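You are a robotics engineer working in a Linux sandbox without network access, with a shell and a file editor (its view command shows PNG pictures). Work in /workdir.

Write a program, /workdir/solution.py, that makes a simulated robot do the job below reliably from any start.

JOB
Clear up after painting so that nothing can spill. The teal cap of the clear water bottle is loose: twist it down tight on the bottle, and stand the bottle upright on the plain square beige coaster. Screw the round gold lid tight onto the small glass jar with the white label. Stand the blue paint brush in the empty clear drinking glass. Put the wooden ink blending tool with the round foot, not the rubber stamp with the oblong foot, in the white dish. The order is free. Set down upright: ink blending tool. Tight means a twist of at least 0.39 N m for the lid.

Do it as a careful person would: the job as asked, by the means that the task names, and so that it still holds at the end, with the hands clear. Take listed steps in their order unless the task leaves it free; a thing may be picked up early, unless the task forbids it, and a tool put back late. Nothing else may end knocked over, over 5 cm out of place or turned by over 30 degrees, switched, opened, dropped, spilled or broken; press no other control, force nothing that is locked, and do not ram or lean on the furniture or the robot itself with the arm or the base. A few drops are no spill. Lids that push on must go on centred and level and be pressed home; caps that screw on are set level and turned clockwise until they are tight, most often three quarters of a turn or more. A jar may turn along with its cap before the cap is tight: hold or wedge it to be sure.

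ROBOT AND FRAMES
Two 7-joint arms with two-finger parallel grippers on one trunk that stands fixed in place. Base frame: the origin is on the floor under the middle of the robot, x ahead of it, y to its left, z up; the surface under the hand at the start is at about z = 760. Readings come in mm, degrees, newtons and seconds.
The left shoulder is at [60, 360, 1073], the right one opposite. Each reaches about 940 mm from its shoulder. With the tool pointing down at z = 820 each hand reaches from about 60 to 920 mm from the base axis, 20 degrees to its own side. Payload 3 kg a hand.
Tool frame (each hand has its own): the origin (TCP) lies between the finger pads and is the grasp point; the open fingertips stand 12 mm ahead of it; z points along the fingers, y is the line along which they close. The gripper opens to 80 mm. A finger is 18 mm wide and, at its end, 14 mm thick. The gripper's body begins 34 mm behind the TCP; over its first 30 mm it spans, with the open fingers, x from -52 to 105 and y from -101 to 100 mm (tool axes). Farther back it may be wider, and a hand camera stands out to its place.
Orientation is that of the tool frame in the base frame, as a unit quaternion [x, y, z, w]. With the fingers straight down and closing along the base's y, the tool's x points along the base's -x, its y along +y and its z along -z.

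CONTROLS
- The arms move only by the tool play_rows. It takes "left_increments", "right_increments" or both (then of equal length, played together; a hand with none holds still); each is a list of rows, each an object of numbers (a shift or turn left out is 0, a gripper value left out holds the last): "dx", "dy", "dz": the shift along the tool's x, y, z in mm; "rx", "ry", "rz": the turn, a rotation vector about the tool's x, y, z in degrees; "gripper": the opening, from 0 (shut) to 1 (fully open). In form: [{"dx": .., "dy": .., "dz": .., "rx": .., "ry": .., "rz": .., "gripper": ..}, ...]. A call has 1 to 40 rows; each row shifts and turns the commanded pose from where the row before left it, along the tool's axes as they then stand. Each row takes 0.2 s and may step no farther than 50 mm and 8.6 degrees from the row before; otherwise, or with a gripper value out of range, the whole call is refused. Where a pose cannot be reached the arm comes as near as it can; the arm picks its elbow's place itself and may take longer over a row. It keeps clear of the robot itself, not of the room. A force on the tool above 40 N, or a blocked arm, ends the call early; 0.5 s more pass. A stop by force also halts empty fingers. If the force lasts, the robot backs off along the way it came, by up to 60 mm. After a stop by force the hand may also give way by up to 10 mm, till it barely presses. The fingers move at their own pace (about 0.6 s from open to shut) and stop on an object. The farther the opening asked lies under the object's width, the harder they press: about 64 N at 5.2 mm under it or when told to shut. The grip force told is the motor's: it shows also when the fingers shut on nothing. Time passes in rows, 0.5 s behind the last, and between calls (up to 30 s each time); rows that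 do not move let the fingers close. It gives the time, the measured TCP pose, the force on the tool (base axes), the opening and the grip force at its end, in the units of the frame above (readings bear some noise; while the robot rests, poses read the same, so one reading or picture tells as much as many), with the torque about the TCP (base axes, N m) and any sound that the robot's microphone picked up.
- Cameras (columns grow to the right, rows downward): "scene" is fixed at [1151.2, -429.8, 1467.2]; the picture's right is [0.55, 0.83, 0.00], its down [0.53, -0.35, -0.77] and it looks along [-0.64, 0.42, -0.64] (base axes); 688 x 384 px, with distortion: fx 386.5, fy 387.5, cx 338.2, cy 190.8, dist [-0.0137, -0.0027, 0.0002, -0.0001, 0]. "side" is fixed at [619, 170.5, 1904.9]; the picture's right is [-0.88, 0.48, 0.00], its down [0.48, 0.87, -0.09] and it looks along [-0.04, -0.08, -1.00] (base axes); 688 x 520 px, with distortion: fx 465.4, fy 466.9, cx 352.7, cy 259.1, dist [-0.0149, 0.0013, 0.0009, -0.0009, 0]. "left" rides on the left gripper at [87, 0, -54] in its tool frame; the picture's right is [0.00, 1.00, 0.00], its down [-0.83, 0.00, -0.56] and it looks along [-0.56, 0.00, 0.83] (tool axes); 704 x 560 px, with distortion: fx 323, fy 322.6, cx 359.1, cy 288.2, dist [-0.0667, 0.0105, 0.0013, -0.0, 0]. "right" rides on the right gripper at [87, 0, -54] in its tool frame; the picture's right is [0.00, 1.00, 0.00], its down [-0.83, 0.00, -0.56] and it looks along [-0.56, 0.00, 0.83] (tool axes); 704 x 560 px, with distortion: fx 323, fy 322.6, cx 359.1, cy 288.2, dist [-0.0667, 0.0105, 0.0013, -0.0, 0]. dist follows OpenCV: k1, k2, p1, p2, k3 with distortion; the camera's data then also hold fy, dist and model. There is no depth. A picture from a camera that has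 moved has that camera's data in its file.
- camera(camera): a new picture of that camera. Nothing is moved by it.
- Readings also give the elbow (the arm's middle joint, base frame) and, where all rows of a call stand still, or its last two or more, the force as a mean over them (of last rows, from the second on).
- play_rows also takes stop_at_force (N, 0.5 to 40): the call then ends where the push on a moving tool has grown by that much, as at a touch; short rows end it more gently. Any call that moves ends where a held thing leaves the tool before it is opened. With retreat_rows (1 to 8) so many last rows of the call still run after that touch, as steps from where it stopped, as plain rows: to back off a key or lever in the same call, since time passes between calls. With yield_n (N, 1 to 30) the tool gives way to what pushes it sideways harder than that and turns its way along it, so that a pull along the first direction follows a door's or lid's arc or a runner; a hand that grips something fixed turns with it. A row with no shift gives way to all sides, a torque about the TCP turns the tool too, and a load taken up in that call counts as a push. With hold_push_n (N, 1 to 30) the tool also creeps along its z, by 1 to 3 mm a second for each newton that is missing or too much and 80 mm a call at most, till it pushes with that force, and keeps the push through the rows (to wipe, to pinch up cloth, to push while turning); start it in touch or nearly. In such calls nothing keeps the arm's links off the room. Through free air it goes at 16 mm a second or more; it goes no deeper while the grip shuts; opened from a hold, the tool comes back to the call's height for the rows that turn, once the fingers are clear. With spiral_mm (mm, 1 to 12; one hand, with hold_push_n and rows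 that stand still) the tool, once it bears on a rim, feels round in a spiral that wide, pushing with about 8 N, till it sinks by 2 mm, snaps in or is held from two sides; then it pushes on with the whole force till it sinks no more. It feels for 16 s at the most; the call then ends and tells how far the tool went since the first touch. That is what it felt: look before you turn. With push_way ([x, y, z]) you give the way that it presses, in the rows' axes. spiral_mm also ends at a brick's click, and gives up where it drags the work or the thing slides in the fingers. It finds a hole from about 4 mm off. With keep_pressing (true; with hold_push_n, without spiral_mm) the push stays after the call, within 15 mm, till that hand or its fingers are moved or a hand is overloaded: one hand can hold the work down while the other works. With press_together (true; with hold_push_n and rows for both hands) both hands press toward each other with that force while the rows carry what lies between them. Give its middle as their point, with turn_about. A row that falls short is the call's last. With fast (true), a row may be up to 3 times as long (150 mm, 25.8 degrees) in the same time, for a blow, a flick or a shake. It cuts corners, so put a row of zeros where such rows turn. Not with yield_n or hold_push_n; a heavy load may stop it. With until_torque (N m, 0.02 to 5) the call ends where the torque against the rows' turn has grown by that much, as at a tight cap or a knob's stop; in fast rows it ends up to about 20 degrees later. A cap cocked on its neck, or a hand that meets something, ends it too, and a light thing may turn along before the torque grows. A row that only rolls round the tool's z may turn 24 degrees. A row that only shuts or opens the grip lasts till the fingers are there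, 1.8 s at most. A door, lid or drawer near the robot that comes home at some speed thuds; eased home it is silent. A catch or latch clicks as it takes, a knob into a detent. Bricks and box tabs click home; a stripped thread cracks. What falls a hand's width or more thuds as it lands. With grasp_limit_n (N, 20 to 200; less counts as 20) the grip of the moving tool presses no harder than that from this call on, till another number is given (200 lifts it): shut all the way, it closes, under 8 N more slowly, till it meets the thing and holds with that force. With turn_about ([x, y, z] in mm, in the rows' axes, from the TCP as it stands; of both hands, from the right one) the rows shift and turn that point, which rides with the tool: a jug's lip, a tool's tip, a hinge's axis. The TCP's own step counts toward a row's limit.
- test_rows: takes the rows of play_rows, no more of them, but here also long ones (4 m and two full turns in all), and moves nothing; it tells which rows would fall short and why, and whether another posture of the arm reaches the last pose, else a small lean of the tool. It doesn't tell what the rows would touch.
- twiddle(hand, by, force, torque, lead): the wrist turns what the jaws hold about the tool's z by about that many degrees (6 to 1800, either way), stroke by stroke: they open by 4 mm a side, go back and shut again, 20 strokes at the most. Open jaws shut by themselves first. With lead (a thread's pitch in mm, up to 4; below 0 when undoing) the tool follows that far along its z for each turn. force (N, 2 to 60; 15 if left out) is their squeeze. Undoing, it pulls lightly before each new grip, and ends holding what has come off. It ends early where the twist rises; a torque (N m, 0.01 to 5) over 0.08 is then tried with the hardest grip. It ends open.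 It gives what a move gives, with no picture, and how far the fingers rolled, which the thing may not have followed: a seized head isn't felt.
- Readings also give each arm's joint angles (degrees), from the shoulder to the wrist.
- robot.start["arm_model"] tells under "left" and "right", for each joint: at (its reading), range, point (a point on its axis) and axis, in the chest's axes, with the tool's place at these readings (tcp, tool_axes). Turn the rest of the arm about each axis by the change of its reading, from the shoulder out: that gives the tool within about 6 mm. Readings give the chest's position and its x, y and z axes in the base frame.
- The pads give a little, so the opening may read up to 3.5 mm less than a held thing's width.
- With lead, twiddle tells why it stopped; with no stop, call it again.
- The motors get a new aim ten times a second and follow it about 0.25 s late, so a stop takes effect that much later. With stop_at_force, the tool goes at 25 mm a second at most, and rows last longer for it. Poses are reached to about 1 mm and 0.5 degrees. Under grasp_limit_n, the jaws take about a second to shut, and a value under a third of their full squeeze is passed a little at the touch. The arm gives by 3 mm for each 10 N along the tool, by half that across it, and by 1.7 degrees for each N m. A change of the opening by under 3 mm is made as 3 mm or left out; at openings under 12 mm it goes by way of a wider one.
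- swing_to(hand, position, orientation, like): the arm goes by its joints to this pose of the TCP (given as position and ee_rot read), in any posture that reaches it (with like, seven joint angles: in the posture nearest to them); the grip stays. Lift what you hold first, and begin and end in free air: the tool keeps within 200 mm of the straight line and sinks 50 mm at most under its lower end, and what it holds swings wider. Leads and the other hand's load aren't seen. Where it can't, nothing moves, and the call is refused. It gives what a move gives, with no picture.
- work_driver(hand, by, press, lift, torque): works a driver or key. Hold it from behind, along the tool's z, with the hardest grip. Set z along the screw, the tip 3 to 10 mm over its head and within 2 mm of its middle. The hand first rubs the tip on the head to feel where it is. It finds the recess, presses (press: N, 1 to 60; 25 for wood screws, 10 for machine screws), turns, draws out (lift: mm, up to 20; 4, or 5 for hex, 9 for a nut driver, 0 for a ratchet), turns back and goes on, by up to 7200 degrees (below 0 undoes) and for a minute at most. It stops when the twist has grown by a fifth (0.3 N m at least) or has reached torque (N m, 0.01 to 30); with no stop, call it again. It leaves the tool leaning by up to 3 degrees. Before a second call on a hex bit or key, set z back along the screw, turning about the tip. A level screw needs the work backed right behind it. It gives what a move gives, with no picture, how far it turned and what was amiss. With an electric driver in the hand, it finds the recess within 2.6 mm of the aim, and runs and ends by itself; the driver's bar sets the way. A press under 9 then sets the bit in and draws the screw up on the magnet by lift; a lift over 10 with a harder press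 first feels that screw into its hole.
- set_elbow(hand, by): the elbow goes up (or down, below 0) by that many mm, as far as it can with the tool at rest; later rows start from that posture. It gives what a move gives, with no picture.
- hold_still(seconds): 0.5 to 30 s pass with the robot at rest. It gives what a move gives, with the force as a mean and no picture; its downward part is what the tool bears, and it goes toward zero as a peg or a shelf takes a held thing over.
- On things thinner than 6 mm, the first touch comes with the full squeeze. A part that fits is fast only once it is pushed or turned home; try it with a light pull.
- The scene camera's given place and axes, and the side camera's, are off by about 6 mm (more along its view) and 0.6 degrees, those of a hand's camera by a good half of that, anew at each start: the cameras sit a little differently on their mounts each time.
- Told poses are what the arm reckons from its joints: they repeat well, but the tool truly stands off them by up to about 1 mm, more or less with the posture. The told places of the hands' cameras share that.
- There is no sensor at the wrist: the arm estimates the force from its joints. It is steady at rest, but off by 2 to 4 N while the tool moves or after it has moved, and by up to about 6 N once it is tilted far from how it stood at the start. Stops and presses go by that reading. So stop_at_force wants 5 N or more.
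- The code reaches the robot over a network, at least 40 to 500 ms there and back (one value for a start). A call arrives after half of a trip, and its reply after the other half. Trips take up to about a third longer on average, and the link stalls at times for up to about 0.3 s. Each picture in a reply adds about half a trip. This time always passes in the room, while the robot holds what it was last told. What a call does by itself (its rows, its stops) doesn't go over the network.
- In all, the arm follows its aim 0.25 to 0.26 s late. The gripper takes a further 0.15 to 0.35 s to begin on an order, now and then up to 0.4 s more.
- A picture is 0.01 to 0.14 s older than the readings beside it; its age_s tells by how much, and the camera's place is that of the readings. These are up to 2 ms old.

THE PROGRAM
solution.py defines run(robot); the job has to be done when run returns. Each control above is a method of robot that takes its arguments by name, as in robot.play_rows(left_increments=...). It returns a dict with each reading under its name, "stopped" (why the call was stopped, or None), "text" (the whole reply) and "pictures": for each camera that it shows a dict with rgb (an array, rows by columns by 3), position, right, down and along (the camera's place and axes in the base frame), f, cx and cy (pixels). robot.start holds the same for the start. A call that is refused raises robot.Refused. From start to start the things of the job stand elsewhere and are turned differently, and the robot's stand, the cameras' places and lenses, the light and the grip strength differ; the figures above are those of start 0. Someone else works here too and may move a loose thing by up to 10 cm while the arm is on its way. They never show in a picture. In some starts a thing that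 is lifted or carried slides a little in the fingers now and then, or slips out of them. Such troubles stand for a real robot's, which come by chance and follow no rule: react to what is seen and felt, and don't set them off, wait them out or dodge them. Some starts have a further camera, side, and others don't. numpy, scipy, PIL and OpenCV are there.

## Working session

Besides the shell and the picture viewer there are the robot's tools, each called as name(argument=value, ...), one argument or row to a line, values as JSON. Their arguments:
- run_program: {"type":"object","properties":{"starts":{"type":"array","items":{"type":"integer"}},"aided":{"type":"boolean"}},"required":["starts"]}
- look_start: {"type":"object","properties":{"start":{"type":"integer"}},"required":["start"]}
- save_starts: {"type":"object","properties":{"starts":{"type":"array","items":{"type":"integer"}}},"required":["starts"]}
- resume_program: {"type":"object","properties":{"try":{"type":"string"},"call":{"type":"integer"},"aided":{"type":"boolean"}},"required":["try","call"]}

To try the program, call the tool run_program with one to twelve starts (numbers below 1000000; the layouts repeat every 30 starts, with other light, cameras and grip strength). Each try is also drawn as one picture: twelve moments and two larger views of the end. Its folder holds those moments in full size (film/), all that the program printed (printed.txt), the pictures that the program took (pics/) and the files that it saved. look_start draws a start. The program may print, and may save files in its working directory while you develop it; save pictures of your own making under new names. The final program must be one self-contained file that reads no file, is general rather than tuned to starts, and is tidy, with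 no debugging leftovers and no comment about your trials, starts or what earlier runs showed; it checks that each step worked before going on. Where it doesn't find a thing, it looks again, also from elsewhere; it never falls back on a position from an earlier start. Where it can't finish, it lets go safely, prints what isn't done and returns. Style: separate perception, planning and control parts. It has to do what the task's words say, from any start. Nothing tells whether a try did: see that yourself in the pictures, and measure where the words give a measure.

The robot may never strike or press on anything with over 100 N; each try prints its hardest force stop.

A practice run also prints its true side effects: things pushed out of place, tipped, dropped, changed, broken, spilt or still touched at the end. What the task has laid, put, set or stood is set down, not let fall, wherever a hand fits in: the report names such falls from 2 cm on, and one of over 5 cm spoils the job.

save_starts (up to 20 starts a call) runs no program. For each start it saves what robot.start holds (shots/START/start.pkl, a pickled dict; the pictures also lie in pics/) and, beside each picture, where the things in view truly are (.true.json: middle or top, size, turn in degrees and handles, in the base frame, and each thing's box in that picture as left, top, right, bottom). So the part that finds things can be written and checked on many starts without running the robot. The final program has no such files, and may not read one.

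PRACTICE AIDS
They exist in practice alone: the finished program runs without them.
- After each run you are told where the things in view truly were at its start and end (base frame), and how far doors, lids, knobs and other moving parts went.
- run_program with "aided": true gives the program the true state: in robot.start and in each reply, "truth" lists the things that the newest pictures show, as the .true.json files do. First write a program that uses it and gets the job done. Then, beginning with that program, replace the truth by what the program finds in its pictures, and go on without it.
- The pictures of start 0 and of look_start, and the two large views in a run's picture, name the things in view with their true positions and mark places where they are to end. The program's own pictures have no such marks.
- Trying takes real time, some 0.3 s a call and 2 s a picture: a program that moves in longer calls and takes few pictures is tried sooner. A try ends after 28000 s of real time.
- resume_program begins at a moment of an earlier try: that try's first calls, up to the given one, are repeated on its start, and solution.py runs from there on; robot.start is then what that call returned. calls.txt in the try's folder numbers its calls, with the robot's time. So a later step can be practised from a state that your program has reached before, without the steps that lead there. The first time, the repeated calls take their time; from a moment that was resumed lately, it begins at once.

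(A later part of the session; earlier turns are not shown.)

```bash
cd /workdir; cat src/c_planning.py
```

```text
# ======================================================================================
# Planning
#
# A pose of a hand is (x, y, z, turn, lean). The hand's camera stands out toward the
# heading `turn`; the fingers point down, swung by `lean` toward that heading.
# ======================================================================================

SAFE_Z = 1010.0
HOVER = 62.0
GOOD_GAP = 22.0
LEAST_GAP = 4.0


def tool_axes(poses):
    """Rotation matrices whose columns are the tool's x, y and z."""
    poses = np.asarray(poses, float)
    side, lean = heading(poses[..., 3]), np.radians(poses[..., 4:5])
    x, z = np.cos(lean) * side + np.sin(lean) * UP, np.sin(lean) * side - np.cos(lean) * UP
    return np.stack([x, np.cross(z, x), z], -1)


def shifted(poses, by=(0.0, 0.0, 0.0), turn=0.0, lean=0.0):
    poses = np.array(poses, float)
    poses[..., :3] += by
    poses[..., 3] += turn
    poses[..., 4] += lean
    return poses


def at_height(poses, z):
    poses = np.array(poses, float)
    poses[..., 2] = z
    return poses


def safe_height(pose):
    """How high the TCP has to be for a hand of this lean to pass over everything."""
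    return SAFE_Z + abs(pose[4]) / 2


def backed_off(poses, distance):
    return shifted(poses, -distance * tool_axes(poses)[..., 2])


class Arm:
    """Kinematics of one arm, from the robot's own description."""

    def __init__(self, model, chest, chest_axes):
        chest, chest_axes = np.array(chest, float), np.array(chest_axes, float)
        self.rest = np.radians(model["at"])
        self.limits = np.radians(model["range"])
        self.points = chest + np.array(model["point"]) @ chest_axes
        self.axes = unit(np.array(model["axis"]) @ chest_axes)
        self.tcp = chest + np.array(model["tcp"]) @ chest_axes
        self.tool = (np.array(model["tool_axes"]) @ chest_axes).T
        self.rest_pose = np.array([*self.tcp, np.degrees(np.arctan2(self.tool[1, 0], self.tool[0, 0])) % 360, 0])

    def forward(self, joints):
        """Joint points, joint axes, TCP and tool axes for each row of joint angles (radians)."""
        turn, shift = np.tile(np.eye(3), (len(joints), 1, 1)), np.zeros((len(joints), 3))
        points, axes = [], []
        for point, axis, angle in zip(self.points, self.axes, (joints - self.rest).T):
            points.append(turn @ point + shift)
            axes.append(turn @ axis)
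            cross = np.cross(np.eye(3), axis)
            turn = turn @ (np.eye(3) + np.sin(angle)[:, None, None] * cross
                           + (1 - np.cos(angle))[:, None, None] * (cross @ cross))
            shift = points[-1] - turn @ point
        return np.stack(points, 1), np.stack(axes, 1), turn @ self.tcp + shift, turn @ self.tool

    def solve(self, poses):
        """Joint angles on going from rest to each pose, and whether it is reached with ease."""
        joints = np.tile(self.rest, (len(poses), 1))
        for share in (*np.linspace(0.1, 1, 10), 1, 1, 1, 1):
            aim = self.rest_pose + share * (poses - self.rest_pose)
            points, axes, tcp, tool = self.forward(joints)
            twist = np.cross(tool, tool_axes(aim), axis=1).sum(2) / 2
            error = np.hstack([(aim[:, :3] - tcp) / 400, twist])
            rates = np.concatenate([np.cross(axes, tcp[:, None] - points) / 400, axes], 2)
            step = rates @ np.linalg.solve(rates.transpose(0, 2, 1) @ rates + 1e-3 * np.eye(6), error[..., None])
            joints = joints + step[..., 0].clip(-0.6, 0.6)
        room = np.minimum(joints - self.limits[:, 0], self.limits[:, 1] - joints).min(1)
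        stretch = np.linalg.norm(points[:, 4] - points[:, 0], axis=1)
        return joints, (np.linalg.norm(error, axis=1) < 0.004) & (room > np.radians(3)) & (stretch < 703)


# Things as upright prisms: half length, half width, rounding, height.
SOLIDS = {
    "bottle": ((0, 0, 28, 127), (0, 0, 22, 142), (0, 0, 16, 178)),
    "lid": ((0, 0, 23.5, 15),),
    "jar": ((0, 0, 28, 66), (0, 0, 24, 88)),
    "closed jar": ((0, 0, 28, 66), (0, 0, 24, 94)),
    "tool": ((0, 0, 17, 27), (0, 0, 11, 77)),
    "stamp": ((26, 16, 0, 20), (0, 0, 15, 64)),
    "glass": ((0, 0, 36, 100),),
    "coaster": ((45, 45, 0, 4),),
    "dish": ((55, 37.5, 10, 32),),
    "brush": ((96, 0, 4.5, 9),),
    "standing brush": ((0, 0, 80, 205),),
}
BULKY_HEIGHT, COVERED_HEIGHT = 32.0, 65.0
LID_DEPTH, HOOK_LEAN = 8.5, 12.0
SUPPORT = {"coaster": 4.0, "dish": 7.0, "glass": 9.0, "jar": 79.5}

# How a thing is taken from above: TCP over its foot, its width there, the opening
# to come with, the squeeze, the leans that may be used, and the radius of its foot.
Grip = namedtuple("Grip", "height width opening force leans foot")
GRIPS = {
    "bottle": Grip(168.0, 32.0, 56.0, 60.0, (0, -15, 15, -30, 30), 28.0),
    "lid": Grip(15.5, 47.0, 66.0, 45.0, (0,), 23.5),
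    "closed jar": Grip(90.0, 47.0, 66.0, 50.0, (0, -15, 15, -30, 30), 28.0),
    "jar": Grip(86.0, 42.0, 66.0, 30.0, (0, -15, 15, -30, 30), 28.0),
    "tool": Grip(58.0, 21.0, 46.0, 30.0, (0, -15, 15, -30, 30), 17.0),
    "brush": Grip(14.0, 8.0, 28.0, 30.0, (0,), 4.5),
}


def balls(xs, ys, zs, radius):
    return combinations(xs, ys, zs, (radius,))


CAMERA, CAMERA_WAY = (87.0, 0.0, -54.0), (-0.56, 0.0, 0.83)

# The hand as balls (x, y, z, radius) in the tool frame.
HAND_BALLS = np.vstack([
    balls((-9, 9), np.linspace(-92, 92, 12), (-44,), 10), balls((0,), np.linspace(-80, 80, 9), (-62, -84), 24),
    balls((-47,), (-10, 10), (-51, -75), 8), balls((-38,), (0,), (-63,), 17),
    balls((93,), (0,), (-67,), 22), balls((45, 62), (0,), (-86,), 10),
    balls((0,), (0,), (-137,), 49), balls((0,), (-78, 78), (-125,), 22)])


def finger_balls(opening):
    sides = np.array([-1, 1])
    return np.vstack([balls((-4, 4), sides * (opening / 2 + 7), (5,), 8),
                      balls((0,), sides * (opening / 2 + 9), (-8,), 10),
                      balls((0,), sides * (opening / 2 + 15), (-24,), 13)])


def outside(points, sighting, solid):
    """Level distance of points from a thing's prism."""
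    own = (points[..., :2] - sighting[:2]) @ heading([sighting.yaw, sighting.yaw + 90])[:, :2].T
    return np.linalg.norm(np.maximum(np.abs(own) - solid[:2], 0), axis=-1) - solid[2]


def merits_of(gaps, costs):
    return np.where(gaps >= LEAST_GAP, np.minimum(gaps, GOOD_GAP) - costs, -np.inf)


def best_of(poses, gaps, costs):
    """The pose with the most room for the least cost, and its merit."""
    merits = merits_of(gaps, costs)
    return poses[np.argmax(merits)], float(merits.max())


def best_plan(options):
    """Of options (merit, ...), the rest of the best one, or None."""
    merit, *plan = max(options, key=lambda option: option[0], default=(-np.inf,))
    return plan if np.isfinite(merit) else None


class Scene:
    """What stands where on the table, and how much room that leaves the arms."""

    def __init__(self, arms, things, grid, bare, covered, bulky):
        self.arms, self.things = arms, things
        own = np.zeros_like(bare)
        for name, sighting in things.items():
            own |= outside(grid, sighting, SOLIDS[name][0]) < 14
        table = ndimage.binary_closing(np.maximum.accumulate(bare, axis=0), np.ones((1, 45)))
        self.distances = {name: ndimage.distance_transform_edt(~np.pad(mask, 1, constant_values=True)) * MAP_CELL
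                          for name, mask in (("taken", ~(bare | own & table)), ("covered", covered & ~own),
                                             ("bulky", bulky & ~own))}

    def support(self, name):
        """How high over the table a thing stands."""
        for base in ("coaster", "dish"):
            if base != name and base in self.things:
                if outside(np.array(self.things[name]), self.things[base], SOLIDS[base][0]) <= 0:
                    return SUPPORT[base]
        return 0.0

    def distance_to(self, name, points):
        cells = np.rint((points[..., :2] - (AREA[0][0], AREA[1][0])) / MAP_CELL).astype(int) + 1
        cells = np.clip(cells, 0, np.array(self.distances[name].shape) - 1)
        return self.distances[name][cells[..., 0], cells[..., 1]]

    def room_at(self, points, ignore=()):
        """Radius of bare table around each point."""
        room = self.distance_to("taken", points)
        for name, sighting in self.things.items():
            if name not in ignore:
                room = np.minimum(room, outside(points, sighting, SOLIDS[name][0]))
        return room

    def free_spots(self, radius, ignore=()):
        spots = level_grid(AREA, 30.0, 0).reshape(-1, 3)
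        return spots[self.room_at(spots, ignore) > radius]

    def _body(self, hand, poses, own):
        """Balls of the wrist, the hand and `own` at each pose; which are the wrist's; what is in reach."""
        arm = self.arms[hand]
        joints, reached = arm.solve(poses)
        points, axes, tcp, tool = arm.forward(joints)
        wrist, inward = points[:, 5], -np.sign(arm.points[0, 1] * arm.axes[5, 1])
        to_elbow = unit(points[:, 3] - wrist)
        links = np.stack([tcp - 190 * tool[..., 2], tcp - 240 * tool[..., 2], wrist, wrist + 70 * to_elbow,
                          wrist + 150 * to_elbow, wrist + 85 * inward * axes[:, 5]], 1)
        own = np.vstack([HAND_BALLS, own])
        centres = np.concatenate([links, poses[:, None, :3] + own[:, :3] @ tool_axes(poses).transpose(0, 2, 1)], 1)
        radii = np.concatenate([(53, 53, 58, 60, 64, 48), own[:, 3]])
        rigid = links.shape[1] + len(HAND_BALLS)
        reached &= (centres[:, :rigid, 2] - radii[:rigid]).min(1) > TABLE + 3
        reached &= (centres[..., 0] + radii).max(1) < AREA[0][1] + 15
        return centres, radii, np.arange(len(radii)) < links.shape[1], reached

    def _obstacles(self, centres, of_wrist, ignore):
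        """Level distance of the centres from each obstacle, with the obstacle's top."""
        yield self.distance_to("bulky", centres), TABLE + BULKY_HEIGHT
        yield np.where(of_wrist, self.distance_to("covered", centres), np.inf), TABLE + COVERED_HEIGHT
        for name, sighting in self.things.items():
            if name not in ignore:
                for solid in SOLIDS[name]:
                    yield outside(centres, sighting, solid).clip(0), TABLE + solid[3]

    def gaps(self, hand, poses, opening, ignore=()):
        """Least distance of the arm from any obstacle at each pose; -inf out of reach."""
        centres, radii, of_wrist, reached = self._body(hand, poses, finger_balls(opening))
        reached &= self.arms[hand].solve(at_height(poses, np.maximum(poses[:, 2], SAFE_Z)))[1]
        least = np.min([(np.hypot(aside, (centres[..., 2] - top).clip(0)) - radii).min(1)
                        for aside, top in self._obstacles(centres, of_wrist, ignore)], 0)
        return np.where(reached, least, -np.inf)

    def low_way(self, hand, start, end, name, underside):
        """Poses that carry a thing from over `start` to over `end`, no higher than need be."""
        margin, count = 18.0, 36
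        level = min(start[2], end[2])
        start, end = at_height(start, level), at_height(end, level)
        share = np.linspace(0, 1, count)[:, None]
        detours = np.pad(combinations(*[np.arange(-200, 201, 50)] * 2), ((0, 0), (0, 3)))
        ways = start + share * (end - start) + np.sin(np.pi * share) * detours[:, None]
        own = np.vstack([finger_balls(GRIPS[name].width), np.pad(underside, ((0, 0), (0, 1)))])
        centres, radii, of_wrist, reached = self._body(hand, ways.reshape(-1, 5), own)
        lows = centres[..., 2] - radii
        lifts = [np.where(aside < radii + margin, top + margin - lows, 0).max(1)
                 for aside, top in self._obstacles(centres, of_wrist, (name,))]
        lift = np.max(lifts + [TABLE + margin - lows.min(1)], 0).reshape(len(ways), count)
        ways[..., 2] += ndimage.maximum_filter1d(lift, 5, axis=1)
        off_table = (self.distance_to("taken", ways) == 0) * 60
        steps = np.linalg.norm(np.gradient(ways[..., :2], axis=1), axis=-1) + 2
        costs = (steps * (25 + ways[..., 2] - level + off_table)).sum(1)
        return ways[np.argmin(costs + 1e7 * (~reached).reshape(len(ways), count).sum(1))]


TURNS = np.arange(-60.0, 421.0, 10.0)


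def ring_of_poses(place, height, lean):
    return combinations((place[0],), (place[1],), (TABLE + height,), TURNS, (lean,))


def rated_poses(scene, hand, name, place, support, lean):
    """The poses in which a hand may hold a round thing that stands at a place, and their merits."""
    poses = ring_of_poses(place, support + GRIPS[name].height, lean)
    gaps = scene.gaps(hand, poses, GRIPS[name].opening, (name,))
    reach = apart(place, scene.arms[hand].points[0])
    return poses, merits_of(gaps, np.abs(TURNS - 180) / 60 + abs(lean) / 10 + reach / 200)


def spin_costs(wanted_turn):
    return np.abs(TURNS - wanted_turn) / 15


def plan_pose(scene, hand, name, place, support, lean, wanted_turn):
    """The best of the rated poses near a turn, and its merit."""
    poses, merits = rated_poses(scene, hand, name, place, support, lean)
    merits = merits - spin_costs(wanted_turn)
    return poses[np.argmax(merits)], float(merits.max())


def plan_transfer(scene, name, place, support=0.0, spin=0.0):
    """The hand and grasp that take a round thing to a place and turn it by about `spin`, or None."""
    options = []
    for hand, lean in itertools.product(HANDS, GRIPS[name].leans):
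        grasps, here = rated_poses(scene, hand, name, scene.things[name], scene.support(name), lean)
        there = rated_poses(scene, hand, name, place, support, lean)[1]
        merits = here + (there - spin_costs(TURNS[:, None] + spin)).max(1)
        options.append((merits.max(), hand, grasps[np.argmax(merits)]))
    return best_plan(options)


def plan_relay(scene, name, radius):
    """A roomy spot that both arms reach, or None."""
    spots = scene.free_spots(radius, (name,))
    for arm in scene.arms.values():
        poses = np.hstack([at_height(spots, TABLE + 60), np.tile((180, 0), (len(spots), 1))])
        spots = spots[arm.solve(poses)[1]]
    return spots[np.argmax(scene.room_at(spots, (name,)))] if len(spots) else None


def plan_roll(scene, hand, name, place, height):
    """The longest clockwise roll of an upright hand over a cap: its first pose and its angle."""
    poses = ring_of_poses(place, height, 0)
    runs, count = ndimage.label(scene.gaps(hand, poses, GRIPS[name].opening, (name, "jar")) > 9)
    if not count:
        return None, 0.0
    run = poses[runs == np.argmax(np.bincount(runs)[1:]) + 1]
    spare = max(len(run) - 25, 0) // 2
    return run[-1 - spare], float(run[-1 - spare, 3] - run[0, 3])


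def plan_cap_roll(scene):
    """The hand that can roll the bottle's cap farthest, its first pose and the angle, or None."""
    options, bottle = [], scene.things["bottle"]
    for hand in HANDS:
        first, angle = plan_roll(scene, hand, "bottle", bottle, scene.support("bottle") + GRIPS["bottle"].height)
        if angle >= 40:
            options.append((min(angle, 240) - apart(bottle, scene.arms[hand].points[0]) / 10, hand, first, angle))
    return best_plan(options)


def plan_lid(scene):
    """The hand and grasp that take the lid to the jar and can roll it on, or None."""
    options = []
    for hand in HANDS:
        grasps, merits = rated_poses(scene, hand, "lid", scene.things["lid"], scene.support("lid"), 0.0)
        angle = plan_roll(scene, hand, "lid", scene.things["jar"], SUPPORT["jar"] + GRIPS["lid"].height)[1]
        if angle >= 70:
            reach = apart(scene.things["jar"], scene.arms[hand].points[0])
            options.append((merits.max() + min(angle, 240) / 20 - reach / 100, hand, grasps[np.argmax(merits)]))
    return best_plan(options)


def hooking_way(seat, lean):
    """Poses that tip the held lid, hook its low side over the jar's neck, draw it in and level it again."""
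    height, low_side = GRIPS["lid"].height, -np.sign(lean) * heading(seat[3])
    on_rim = shifted(seat, (LID_DEPTH - height) * UP)
    stations = ((4.5, 7.0, 1.0), (4.5, 2.5, 1.0), (-3.5, 2.5, 1.0), (-3.5, -0.5, 1.0), (-2.5, -3.0, 0.3), (0, -4.0, 0))
    return backed_off([shifted(on_rim, aside * low_side + over * UP, lean=share * lean)
                       for aside, over, share in stations], height)


def plan_hooking(scene, hand, seat):
    """Two ways to hook the lid on, the roomier one first."""
    ways = [hooking_way(seat, lean) for lean in (HOOK_LEAN, -HOOK_LEAN)]
    return sorted(ways, key=lambda way: -min(scene.gaps(hand, way, GRIPS["lid"].width, ("lid", "jar")).min(), GOOD_GAP))


# One hand holds the vessel from the side, its camera up. The other leans away from that
# camera and twists the cap between the turns `first` and `last`.
Hold = namedtuple("Hold", "holder pose first last merit")
HOLD_HEIGHTS = {"closed jar": (54.0,), "bottle": (75.0, 100.0)}
HOLD_LEAN, TWIST_LEAN, HOLD_SHORT, HOLD_APPROACH = 83.0, -30.0, 3.0, 42.0


def plan_holds(scene, name, places, support=0.0):
    """For each place, the best way to tighten the vessel there (its merit is -inf if there is none)."""
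    places = np.asarray(places, float)[:, :2]
    best = [Hold(None, None, 0.0, 0.0, -np.inf)] * len(places)

    def poses_at(height, turns, lean):
        poses = np.zeros((len(places), len(turns), 5))
        poses[..., :2], poses[..., 2:] = places[:, None], combinations((TABLE + support + height,), turns, (lean,))
        return poses

    def gaps(hand, poses, opening):
        return scene.gaps(hand, poses.reshape(-1, 5), opening, (name,)).reshape(poses.shape[:2])

    for holder, across in (("right", 90.0), ("left", 270.0)):
        turns = across + np.arange(-80, 81, 10)
        twist = gaps(OTHER[holder], poses_at(GRIPS[name].height, turns, TWIST_LEAN), GRIPS[name].opening)
        for height in HOLD_HEIGHTS[name]:
            poses = backed_off(poses_at(height, turns[3:-3], HOLD_LEAN), HOLD_SHORT)
            hold = np.minimum(gaps(holder, poses, 80), gaps(holder, backed_off(poses, HOLD_APPROACH), 80))
            for low, high in ((-3, 3), (-2, 2), (-3, 0), (0, 3)):
                stroke_gaps = [twist[:, 3 + step:len(turns) - 3 + step] for step in range(low, high + 1)]
                costs = np.abs(turns[3:-3] - across) / 15 + (6 - high + low)
                for index, room in enumerate(np.min(stroke_gaps + [hold], 0)):
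                    pose, merit = best_of(poses[index], room - 4, costs)
                    if merit > best[index].merit:
                        best[index] = Hold(holder, pose, pose[3] + 10 * high, pose[3] + 10 * low, merit)
    return best


def plan_hold(scene, name):
    """The best way to tighten the vessel where it stands."""
    return plan_holds(scene, name, [scene.things[name][:2]], scene.support(name))[0]


def plan_workplace(scene, name):
    """The nearest spot to which a vessel can be taken and where both hands have room, or None."""
    spots = scene.free_spots(55.0, (name,))
    distances = np.linalg.norm(spots[:, :2] - scene.things[name][:2], axis=1)
    nearest = np.argsort(distances)[:140]
    merits = np.array([hold.merit for hold in plan_holds(scene, name, spots[nearest])]) - distances[nearest] / 25
    for index in np.argsort(-merits)[:8]:
        if np.isfinite(merits[index]) and plan_transfer(scene, name, spots[nearest[index]]):
            return spots[nearest[index]]
    return None


# The brush in the hand: the end of its handle and the way to its bristles (tool frame).
Brush = namedtuple("Brush", "tail way")
BRUSH_SLANT = 17.0


def brush_grasps(brush, offsets, leans):
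    """Poses that pinch the lying brush; a lean over 0 tips the hand toward the bristles."""
    poses = []
    for offset, lean, half_turns in itertools.product(offsets, leans, range(-3, 4)):
        lean = lean if half_turns % 2 else -lean
        pose = np.array([0, 0, 0, brush.yaw % 360 + 180 * half_turns, lean])
        tip = 12 * np.cos(np.radians(lean)) + 8.5 * np.sin(np.radians(abs(lean)))
        pose[:3] = (brush.x, brush.y, TABLE + tip + 1.8) + offset * heading(brush.yaw)
        poses.append(pose)
    return np.array([pose for pose in poses if TURNS[0] <= pose[3] <= TURNS[-1]])


def brush_in_hand(brush, pose):
    tail = np.array([brush.x, brush.y, TABLE + 4.3]) - 100 * heading(brush.yaw)
    return Brush((tail - pose[:3]) @ tool_axes(pose), heading(brush.yaw) @ tool_axes(pose))


def plan_standing(scene, hand, held):
    """The pose that stands the held brush in the glass, slanting away from the hand, and its merit."""
    side = np.sign(held.way[0])
    lean = np.degrees(np.arctan2(held.way[0], -held.way[2])) - side * BRUSH_SLANT
    poses = ring_of_poses(scene.things["glass"], SUPPORT["glass"], lean)
    poses[:, :3] -= 13 * side * heading(poses[:, 3]) + tool_axes(poses) @ held.tail
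    gaps = np.minimum(*[scene.gaps(hand, option, 50.0, ("brush",)) for option in (poses, backed_off(poses, 30))])
    middle = poses[np.isfinite(gaps), 3].mean() if np.isfinite(gaps).any() else 0.0
    return best_of(poses, gaps, np.abs(poses[:, 3] - middle) / 40)


def plan_glass_view(scene, hand, held, lean):
    """A pose of this lean, near that over the glass, from which the hand's camera sees the rim, or None."""
    standing, merit = plan_standing(scene, hand, held)
    rim = np.array([*scene.things["glass"][:2], TABLE + SOLIDS["glass"][0][3]])
    changes = combinations(*[np.arange(-105, 106, 35)] * 2, (0,), (-40, 0, 40), (0,))
    poses = (*rim[:2], SAFE_Z, standing[3], lean) + changes
    in_sight = unit(np.einsum("ni,nij->nj", rim - poses[:, :3], tool_axes(poses)) - CAMERA) @ CAMERA_WAY > 0.9
    usable = in_sight & scene.arms[hand].solve(poses)[1]
    if not (np.isfinite(merit) and usable.any()):
        return None
    return poses[usable][np.argmin(np.linalg.norm(changes[usable], axis=1))]


def plan_brush(scene):
    """The hand and grasp that take the brush to the glass, or None."""
    options = []
    brush = scene.things["brush"]
    grasps = brush_grasps(brush, (25, 40, 62), (0, 15, 28))
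    for hand in HANDS:
        for grasp, gap in zip(grasps, scene.gaps(hand, grasps, GRIPS["brush"].opening, ("brush",))):
            if gap >= LEAST_GAP:
                merit = min(gap, GOOD_GAP) + plan_standing(scene, hand, brush_in_hand(brush, grasp))[1]
                options.append((merit - abs(abs(grasp[4]) - 15) / 4 - apart(grasp, brush) / 8, hand, grasp))
    return best_plan(options)


def plan_brush_relay(scene):
    """A hand, a grasp and a pose that lay the brush where it can be taken to the glass, or None."""
    brush, opening = scene.things["brush"], GRIPS["brush"].opening
    grasps = brush_grasps(brush, (10, 35, -15, -40, 62, -65), (0,))
    spots = scene.free_spots(35.0, ("brush",))
    lays = np.array([(x, y, yaw) for x, y, _ in spots for yaw in brush.yaw + np.arange(-180, 181, 30)])
    room = scene.room_at(placed(stroke(-100, 100, 0, 9)[0], lays), ("brush",)).min(1)
    costs = np.abs(lays[:, 1]) + np.abs(lays[:, 2] - brush.yaw) / 3 - 2 * room.clip(0, 70)
    lays = lays[room > 22][np.argsort(costs[room > 22])]
    for hand in sorted(HANDS, key=lambda hand: apart(scene.arms[hand].points[0], brush)):
        grasp, merit = best_of(grasps, scene.gaps(hand, grasps, opening, ("brush",)),
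                               np.linalg.norm(grasps[:, :2] - brush[:2], axis=1) / 8 + np.abs(grasps[:, 3] - 180) / 60)
        if not np.isfinite(merit) or not len(lays):
            continue
        poses = np.tile(grasp, (len(lays), 1))
        poses[:, :2] = lays[:, :2] + (grasp[:2] - brush[:2]) @ heading(brush.yaw)[:2] * heading(lays[:, 2])[:, :2]
        poses[:, 3] += lays[:, 2] - brush.yaw
        for index in np.flatnonzero(scene.gaps(hand, poses, opening, ("brush",)) > 15)[:60]:
            trial = copy.copy(scene)
            trial.things = dict(scene.things, brush=Sighting(*lays[index], 1.0))
            if plan_brush(trial):
                return hand, grasp, poses[index]
    return None
```

```bash
cd /workdir; cat src/b_perception.py
```

```text
# ======================================================================================
# Perception
# ======================================================================================

Sighting = namedtuple("Sighting", "x y yaw score")

# A cue is a contrast that a thing shows along a line of points (in its own frame).
# "step": the channel is higher inside; "edge": it differs; "ridge": it peaks on the line.
Cue = namedtuple("Cue", "form channel contrast points normals weight width", defaults=(1.0, 0.0))

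# Where `mark` lights up over `patch`, seen at `height`, the cues of the thing are tried.
Look = namedtuple("Look", "mark height patch yaws cues least")

AREA = ((330.0, 930.0), (-640.0, 720.0))
MAP_CELL = 4.0

# Outline of a black finger pad as its hand's camera sees it (tool frame, y from the pad's face).
PAD = np.array([(6.4, -0.1, 12), (6.4, 10.8, 12), (7.5, 9.9, -3.8), (-8.5, 8.4, -4.9),
                (-8.5, 0.1, -4.8), (-8.5, 0.2, 1.4), (-8.5, 1.9, 4.1), (-8.5, 0, 6.7),
                (-7.7, 0.5, 12), (-2.4, -0.1, 12), (0.5, 1.1, 12), (3.4, -0.1, 12)])


def ramp(values, low, high):
    return np.clip((values - low) / (high - low), 0.0, 1.0)


def mean_seen(values, axis, prior=0.0):
    """Mean over what was seen (not NaN); `prior` zeros are counted in."""
    count = np.isfinite(values).sum(axis)
    return np.nansum(values, axis) / np.maximum(count + prior, 1e-6)


class View:
    """One picture of a hand camera, with the tool's pose and opening at that time."""

    def __init__(self, picture, tcp, axes, opening):
        self.picture, self.tcp, self.axes, self.opening = picture, tcp, axes, opening
        self.eye = np.array(picture["position"], float)
        self.frame = np.array([picture["right"], picture["down"], picture["along"]], float)
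        log = np.log(cv2.GaussianBlur(picture["rgb"].astype(np.float32), (0, 0), 0.7) + 5.0)
        self.raw = {"light": log.mean(-1), "red": log[..., 0] - log[..., 1],
                    "blue": log[..., 2] - log[..., 1]}
        self.channels = dict(self.raw)

    def pixels(self, points):
        """Columns and rows of points; far outside the picture where they are not in sight."""
        cam = self.picture
        x, y, z = np.moveaxis(((points - self.eye) @ self.frame.T).astype(np.float32), -1, 0)
        ahead = z > 5.0
        x, y = x / np.where(ahead, z, 1e4), y / np.where(ahead, z, 1e4)
        k1, k2, p1, p2, k3 = (float(k) for k in cam.get("dist", np.zeros(5)))
        r2 = x * x + y * y
        radial = 1 + r2 * (k1 + r2 * (k2 + r2 * k3))
        u = cam["cx"] + cam["f"] * (x * radial + 2 * p1 * x * y + p2 * (r2 + 2 * x * x))
        v = cam["cy"] + cam.get("fy", cam["f"]) * (y * radial + p1 * (r2 + 2 * y * y) + 2 * p2 * x * y)
        return np.where(ahead, u, -1e4).clip(-1e4, 1e4), np.where(ahead, v, -1e4).clip(-1e4, 1e4)

    def sample(self, channel, points):
        """The channel at the points; NaN where they are hidden or out of the picture."""
        u, v = (a.reshape(-1, a.shape[-1]).astype(np.float32) for a in self.pixels(points))
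        values = cv2.remap(self.channels[channel], u, v, cv2.INTER_LINEAR,
                           borderMode=cv2.BORDER_CONSTANT, borderValue=np.nan)
        return values.reshape(points.shape[:-1])

    def develop(self, mount, table_colour, load=()):
        """Correct the camera's place and colour cast; blank out the hand and its load.

        `load` lists convex point sets in the tool frame.
        """
        self.eye = np.array(self.picture["position"], float) + self.axes @ mount
        light = self.raw["light"]
        red, blue = self.raw["red"] - table_colour[0], self.raw["blue"] - table_colour[1]
        lit = ramp(light + np.maximum(np.abs(red), np.abs(blue)) / 2, 2.7, 3.2)
        smooth = cv2.GaussianBlur(light, (0, 0), 1.0)
        slope = np.hypot(*np.gradient(smooth))
        groove = cv2.morphologyEx(light, cv2.MORPH_BLACKHAT, np.ones((9, 9), np.uint8))
        crest = cv2.morphologyEx(light, cv2.MORPH_TOPHAT, np.ones((13, 13), np.uint8))
        gold = ramp(-blue, 0.1, 1.0) * ramp(red, -0.2, 0.0) * lit
        self.channels = {
            "light": light, "dark": -light, "red": red, "blue": blue,
            "teal": ramp(-red, 0.3, 1.1) * ramp(blue, -0.2, 0.0) * lit,
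            "gold": cv2.morphologyEx(gold, cv2.MORPH_CLOSE, np.ones((1, 5), np.uint8)),
            "warm": ramp(red - 0.3 * blue, 0.0, 0.5) * ramp(-blue, -0.1, 0.05) * lit,
            "navy": ramp(blue - red, 0.3, 0.8) * ramp(blue, 0.4, 0.6),
            "groove": ramp(groove, 0.06, 0.3) * lit,
            "crest": ramp(crest, 0.06, 0.3) * lit,
            "bare": (np.abs(red - 0.04) < 0.16) & (np.abs(blue + 0.15) < 0.28) & (light > 3.4) & (slope < 0.06),
            "bulky": (np.abs(red) > 0.55) | (blue < -0.6) | (light < 3.2),
            "border": ramp(slope, 0.015, 0.06),
        }
        hidden = self._hand_mask(load)
        self.channels = {name: np.where(hidden, np.nan, channel).astype(np.float32)
                         for name, channel in self.channels.items()}
        return self

    def over(self, support):
        """The same view, for things that stand on a support of this height."""
        view = copy.copy(self)
        view.eye = self.eye - support * UP
        return view

    def _hand_mask(self, load):
        half = self.opening / 2
        finger = np.vstack([combinations((-11, 10), (half - 2, half + 17), (13, -7)),
                            combinations((-13, 13), (half, half + 29), (-22, -34))])
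        palm = combinations((-20, 21), np.linspace(-100, 100, 9), (-33,))
        mask = np.zeros(self.raw["light"].shape, np.uint8)
        for part in (finger, finger * (1, -1, 1), palm, *load):
            corners = np.stack(self.pixels(self.tcp + part @ self.axes.T), -1)
            corners = corners[corners[:, 0] > -1e4]
            if len(corners) > 2:
                cv2.fillConvexPoly(mask, cv2.convexHull(corners.astype(np.int32)), 1)
        return mask > 0


def climb(score, start, steps, rounds):
    """Coarse-to-fine grid search; `score` gets the trials and the present share of the steps."""
    best = np.array(start, float)
    pattern = combinations(*[np.arange(-2, 3) * step if step else (0,) for step in steps])
    for level in range(rounds):
        trials = best + pattern / 2 ** level
        best = trials[np.argmax(score(trials, 0.5 ** level))]
    return best


def camera_mount(views):
    """How far a hand's camera sits from its told place (tool frame), from its own finger pads."""
    shares = np.linspace(0.15, 0.85, 4)[:, None, None]
    sides = np.roll(PAD, -1, 0) - PAD
    weights = np.tile(np.linalg.norm(sides, axis=1), len(shares))

    def score(shifts, share):
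        total = 0.0
        for view, mirror in itertools.product(views, ((1, 1, 1), (1, -1, 1))):
            points = PAD + shares * sides + (0, view.opening / 2, 0)
            outward = unit(np.cross(sides, points - (view.eye - view.tcp) @ view.axes))
            light = []
            for way in (1, -1):
                probes = ((points + way * max(3 * share, 0.5) * outward) * mirror).reshape(-1, 3)
                light.append(view.sample("light", view.tcp + (probes - shifts[:, None]) @ view.axes.T))
            total = total + np.nan_to_num(np.tanh((np.exp(light[0]) - np.exp(light[1])) / 60)) @ weights
        return total

    coarse = combinations(*[np.arange(-12, 13, 2)] * 3)
    return climb(lambda shifts, share: score(shifts, share / 2),
                 coarse[np.argmax(score(coarse, 0.6))], (1, 1, 1), 5)


def level_grid(bounds, cell, height):
    xs, ys = (np.arange(low, high, cell) for low, high in bounds)
    return np.stack(np.broadcast_arrays(xs[:, None], ys[None], TABLE + height), -1)


def table_colour(views):
    """The table's red and blue shares in one camera's pictures."""
    grid = level_grid(((480, 760), (-550, 600)), 8, 0)
    return [float(np.nanmedian([view.sample(channel, grid) for view in views]))
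            for channel in ("red", "blue")]


def circle(radius, height, count=48):
    normals = heading(np.arange(count) * 360 / count)
    return normals * radius + UP * height, normals


def oblong(length, width, height, corner=4.0):
    """The four sides of a level rectangle, each as points and outward normals."""
    sides = []
    for angle, reach, span in ((0, length, width), (90, width, length),
                               (180, length, width), (270, width, length)):
        along = np.linspace(corner - span / 2, span / 2 - corner, 12)[:, None]
        normals = np.tile(heading(angle), (12, 1))
        sides.append((normals * reach / 2 + along * heading(angle + 90) + UP * height, normals))
    return sides


def silhouette(profile, eye):
    """Outline of a turned shape, given as (height, radius) pairs, as seen from the eye."""
    known = np.array(profile, float)
    heights = np.linspace(known[0, 0], known[-1, 0], int(np.ptp(known[:, 0]) / 3) + 2)
    radii = np.interp(heights, *known.T)
    points, normals = (np.vstack(part) for part in zip(*map(circle, radii, heights)))
    rays = points - eye
    crossings = eye[:2] + rays[:, None, :2] * ((heights - eye[2]) / rays[:, 2:])[..., None]
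    outer = (np.linalg.norm(crossings, axis=-1) > radii - 0.05).all(1)
    return points[outer], normals[outer]


def stroke(start, end, height, count):
    """A line along a thing's own x, with normals across it."""
    points = np.linspace((start, 0, height), (end, 0, height), count)
    return points, np.tile(heading(90), (count, 1))


def disc_patch(radius):
    points = combinations(*[np.arange(-radius, radius + 1, 2)] * 2)
    return points[np.hypot(*points.T) <= radius]


def box_patch(length, width):
    return combinations(np.arange(-length / 2, length / 2 + 1, 2), np.arange(-width / 2, width / 2 + 1, 2))


def frame_patch(length, width):
    points = box_patch(length, width)
    return points[(np.abs(points) > (length / 2 - 1.5, width / 2 - 1.5)).any(1)]


TOOL_PROFILE = ((9, 17), (16, 17), (20, 9), (44, 8), (52, 10.5), (62, 11), (70, 6))


def bottle_cues(eye):
    return [Cue("step", "teal", 0.5, *silhouette(((151, 16), (172, 16)), eye))]


def lid_cues(eye):
    return [Cue("step", "gold", 0.5, *silhouette(((0, 23.5), (14.5, 23.5)), eye))]


def closed_jar_cues(eye):
    return [Cue("step", "gold", 0.4, *silhouette(((77, 23.5), (91.5, 23.5)), eye))]


def jar_cues(eye):
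    return [Cue("ridge", "warm", 0.4, *circle(22.3, 70), width=2.0)]


def tool_cues(eye):
    return [Cue("step", "warm", 0.4, *silhouette(TOOL_PROFILE, eye))]


def stamp_cues(eye):
    return ([Cue("step", "warm", 0.4, *side) for side in oblong(52, 32, 14)]
            + [Cue("step", "red", 0.2, *silhouette(((44, 11), (53, 15), (63, 10)), eye), weight=2.0)])


def glass_cues(eye):
    return [Cue("ridge", "dark", 0.2, *circle(34.3, 99.5, 72), width=1.0)]


def coaster_cues(eye):
    return [Cue("edge", "light", 0.15, *side) for side in oblong(90, 90, 4)]


def dish_cues(eye):
    rim = oblong(127, 92, 32, 14)
    wall = [np.vstack(part) for part in zip(*oblong(130, 95, 30, 14))]
    return ([Cue("ridge", "light", 0.15, *side, width=1.5) for side in rim]
            + [Cue("step", "dark", 0.4, points - 2 * normals, normals) for points, normals in rim]
            + [Cue("step", "blue", 0.15, *wall, weight=2.0, width=4.0)])


def brush_cues(eye):
    """The brush lies along its own x: a tapered blue handle, then a ferrule, then the bristles."""
    ends = np.array([[-100.0, 0, 3], [50.0, 0, 5]]), heading([180.0, 0.0])
    handle, across = stroke(-92, 46, 4, 24)
    bulge = across * np.interp(handle[:, :1], (-100, -5, 50), (2.0, 4.2, 4.0))
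    return [Cue("ridge", "blue", 0.4, handle, across, weight=4.0, width=4.5),
            Cue("step", "dark", 0.6, np.vstack([handle + bulge, handle - bulge]), np.vstack([across, -across]), 4.0),
            Cue("ridge", "red", 0.12, *stroke(81, 92, 4, 5), weight=2.0, width=4.5),
            Cue("step", "dark", 0.6, *ends, weight=2.0, width=2.0)]


LOOKS = {
    "bottle": Look("teal", 168, disc_patch(14), (0,), bottle_cues, 0.45),
    "lid": Look("gold", 12, disc_patch(22), (0,), lid_cues, 0.5),
    "closed jar": Look("gold", 88, disc_patch(22), (0,), closed_jar_cues, 0.5),
    "jar": Look("warm", 70, circle(22.3, 0)[0][:, :2], (0,), jar_cues, 0.4),
    "tool": Look("warm", 55, disc_patch(8), (0,), tool_cues, 0.4),
    "stamp": Look("warm", 14, box_patch(48, 28), range(0, 180, 15), stamp_cues, 0.3),
    "glass": Look("groove", 99.5, circle(34.3, 0, 120)[0][:, :2], (0,), glass_cues, 0.3),
    "coaster": Look("border", 4, frame_patch(90, 90), range(0, 90, 5), coaster_cues, 0.55),
    "dish": Look("crest", 32, frame_patch(127, 92), range(0, 180, 4), dish_cues, 0.4),
    "brush": Look("navy", 4, stroke(-96, 46, 0, 72)[0][:, :2], range(0, 360, 3), brush_cues, 0.42),
}


def placed(points, poses):
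    """A thing's own points at each pose (x, y, yaw) on the table."""
    forward, leftward = heading(poses[:, 2])[:, None], heading(poses[:, 2] + 90)[:, None]
    origins = poses[:, None] * (1, 1, 0) + UP * TABLE
    return origins + points[:, :1] * forward + points[:, 1:2] * leftward + points[:, 2:] * UP


def cue_response(view, cue, place, reach):
    """How well each point of a cue shows, up to 1; `place` takes own points into the room."""
    inner, outer = (view.sample(cue.channel, place(cue.points + way * (reach + cue.width) * cue.normals))
                    for way in (-1, 1))
    if cue.form == "step":
        return np.tanh((inner - outer) / cue.contrast)
    middle = view.sample(cue.channel, place(cue.points))
    if cue.form == "ridge":
        return np.tanh((middle - np.maximum(inner, outer)) / cue.contrast).clip(-0.2)
    deeper = view.sample(cue.channel, place(cue.points - (reach + 8) * cue.normals))
    change = np.maximum(np.abs(inner - outer), inner - middle)
    return np.tanh(change / cue.contrast) * np.exp(-np.abs(inner - deeper) / cue.contrast / 2)


def fit(look, views, guess):
    """The pose near the guess at which the thing's cues show best in all views."""
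    foot = np.array([guess[0], guess[1], TABLE])
    own = np.array([heading(guess[2]), heading(guess[2] + 90), UP])
    middle = foot + UP * look.height
    around = middle + circle(30, 0, 8)[0]
    seen = [(view, look.cues(own @ (view.eye - foot)), np.linalg.norm(view.eye - middle) / view.picture["f"])
            for view in views if np.isfinite(view.sample("light", around)).any()]
    seen = sorted(seen, key=lambda entry: entry[2])[:4]
    if not seen:
        return Sighting(*guess, 0.0)

    def score(poses, share):
        sums, shown = 0.0, 0.0
        for view, cues, pixel in seen:
            responses = [cue_response(view, cue, lambda points: placed(points, poses), max(4 * share, 1.5 * pixel))
                         for cue in cues]
            nearness = (seen[0][2] / pixel) ** 2
            sums = sums + nearness * np.array([np.nan_to_num(r).mean(1) for r in responses])
            shown = shown + nearness * np.array([np.isfinite(r).mean(1) for r in responses])
        weights = np.array([cue.weight for cue in seen[0][1]])
        worst = np.where(shown > 0.4, sums / np.maximum(shown, 0.4), 0.7).min(0)
        mean = weights @ sums / np.maximum(weights @ shown, 0.55 * weights.sum())
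        return 0.75 * mean + 0.25 * np.minimum(worst, mean)

    steps = (2.5, 2.5, 0 if len(look.yaws) == 1 else look.yaws[1] / 3)
    best = climb(score, climb(score, guess, steps, 1), steps, 5)
    return Sighting(*best, float(score(best[None], 0.4)[0]))


def guesses(look, views, bounds, count):
    """The poses within the bounds at which the thing's mark covers its patch best."""
    cell, half = 2.0, int(np.linalg.norm(look.patch, axis=1).max() / 2) + 2
    grid = level_grid([(low - half * cell, high + half * cell) for low, high in bounds], cell, look.height)
    marks = mean_seen(np.array([view.sample(look.mark, grid) for view in views]), 0, 0.5).astype(np.float32)
    covers = []
    for yaw in look.yaws:
        cells = np.rint(placed(np.pad(look.patch, ((0, 0), (0, 1))), np.array([[0, 0, yaw]]))[0, :, :2] / cell)
        kernel = np.zeros((2 * half + 1,) * 2, np.float32)
        kernel[tuple(cells.astype(int).T + half)] = 1
        kernel /= kernel.sum()
        if look.mark in ("border", "groove", "crest"):
            hollow = np.zeros_like(kernel)
            hollow[tuple(np.rint(0.75 * cells).astype(int).T + half)] = 1
            kernel -= 0.7 * hollow / hollow.sum()
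        covers.append(cv2.filter2D(marks, -1, kernel)[half:-half, half:-half])
    cover, turn = np.max(covers, 0), np.argmax(covers, 0)
    cover = cv2.GaussianBlur(cover, (0, 0), 0.8)
    grid = grid[half:-half, half:-half]
    found = []
    for _ in range(count):
        i, j = np.unravel_index(np.argmax(cover), cover.shape)
        if cover[i, j] < 0.06:
            break
        found.append((grid[i, j, 0], grid[i, j, 1], look.yaws[turn[i, j]]))
        cover[max(i - 7, 0):i + 8, max(j - 7, 0):j + 8] = 0
    return found


def sightings(kind, views, near=None, within=np.inf):
    """Places where a thing of this kind may be, the likeliest first."""
    look = LOOKS[kind]
    bounds = AREA if near is None else [(near[axis] - within, near[axis] + within) for axis in (0, 1)]
    poses = guesses(look, views, bounds, 8)
    if kind == "brush":
        poses = poses[:4] + [(*((x, y) - 50 * heading(yaw)[:2]), yaw + 180) for x, y, yaw in poses[:4]]
    fits = [fit(look, views, guess) for guess in poses]
    return sorted(fits, key=lambda sighting: -sighting.score)


def find(kind, views, near=None, within=np.inf, away_from=()):
    """The best sighting that is good enough and not at one of the given places, or None.

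    Less is asked of a thing that is expected within a small area.
    """
    least = LOOKS[kind].least * (0.75 if within < 30 else 1.0)
    for sighting in sightings(kind, views, near, within):
        if (sighting.score >= least and apart(sighting, near or sighting) <= within
                and all(apart(sighting, place) > 28 for place in away_from)):
            return sighting
    return None


def brush_stands_in(glass, views):
    """Whether a blue handle runs from the floor of the glass out over its rim."""
    middle = np.array([glass.x, glass.y, TABLE])
    feet = middle + np.vstack([circle(radius, 11, count)[0] for radius, count in ((0, 1), (12, 8), (24, 16))])
    ways = unit(middle + circle(29, 100, 48)[0][:, None] - feet)
    lines = (feet[:, None] + ways[:, :, None] * np.linspace(50, 145, 16)[:, None]).reshape(-1, 16, 3)
    shown = []
    for view in sorted(views, key=lambda view: apart(view.eye, glass))[:3]:
        across = unit(np.cross(ways.reshape(-1, 1, 3), lines - view.eye))
        cue = Cue("ridge", "blue", 0.4, lines, across, width=4.0)
        shown.append(np.nan_to_num(cue_response(view, cue, lambda points: points, 4.0)).mean(1))
    return np.mean(shown, 0).max() > 0.3


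def find_all(views):
    """Sightings of all the things that the views show."""
    found = {}
    for kind in ("bottle", "glass", "dish", "coaster", "brush", "closed jar"):
        found[kind] = find(kind, views)
    if found["closed jar"] is None:
        found["jar"], found["lid"] = find("jar", views), find("lid", views)
    gold = [found[kind] for kind in ("closed jar", "jar", "lid") if found.get(kind)]
    found["stamp"] = find("stamp", views, away_from=gold)
    found["tool"] = find("tool", views, away_from=gold + [found["stamp"]] * bool(found["stamp"]))
    if found["glass"] and brush_stands_in(found["glass"], views):
        found["brush"], found["standing brush"] = None, found["glass"]
    return {kind: sighting for kind, sighting in found.items() if sighting}


def missing(things):
    """Whether a thing of the job is not among the sightings."""
    wanted = (("bottle",), ("coaster",), ("tool",), ("dish",), ("glass",), ("brush", "standing brush"),
              ("jar", "closed jar"), ("lid", "closed jar"))
    return not all(things.keys() & kinds for kinds in wanted)


def table_map(views):
    """Over a grid on the table: where it is bare, where covered, and where by something bulky."""
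    grid = level_grid(AREA, MAP_CELL, 0)
    bare = np.any([view.sample("bare", grid) > 0.5 for view in views], 0)
    regions = ndimage.label(ndimage.binary_opening(ndimage.median_filter(bare, 3), iterations=2))[0]
    bare = (regions > 0) & (np.bincount(regions.ravel())[regions] * MAP_CELL ** 2 > 100 ** 2)
    covered = ndimage.binary_opening(np.maximum.accumulate(bare, axis=0) & ~bare, iterations=2)
    bulky = mean_seen(np.array([view.sample("bulky", grid + 15 * UP) for view in views]), 0) > 0.6
    return grid, bare, covered, ndimage.binary_opening(covered & bulky)
```

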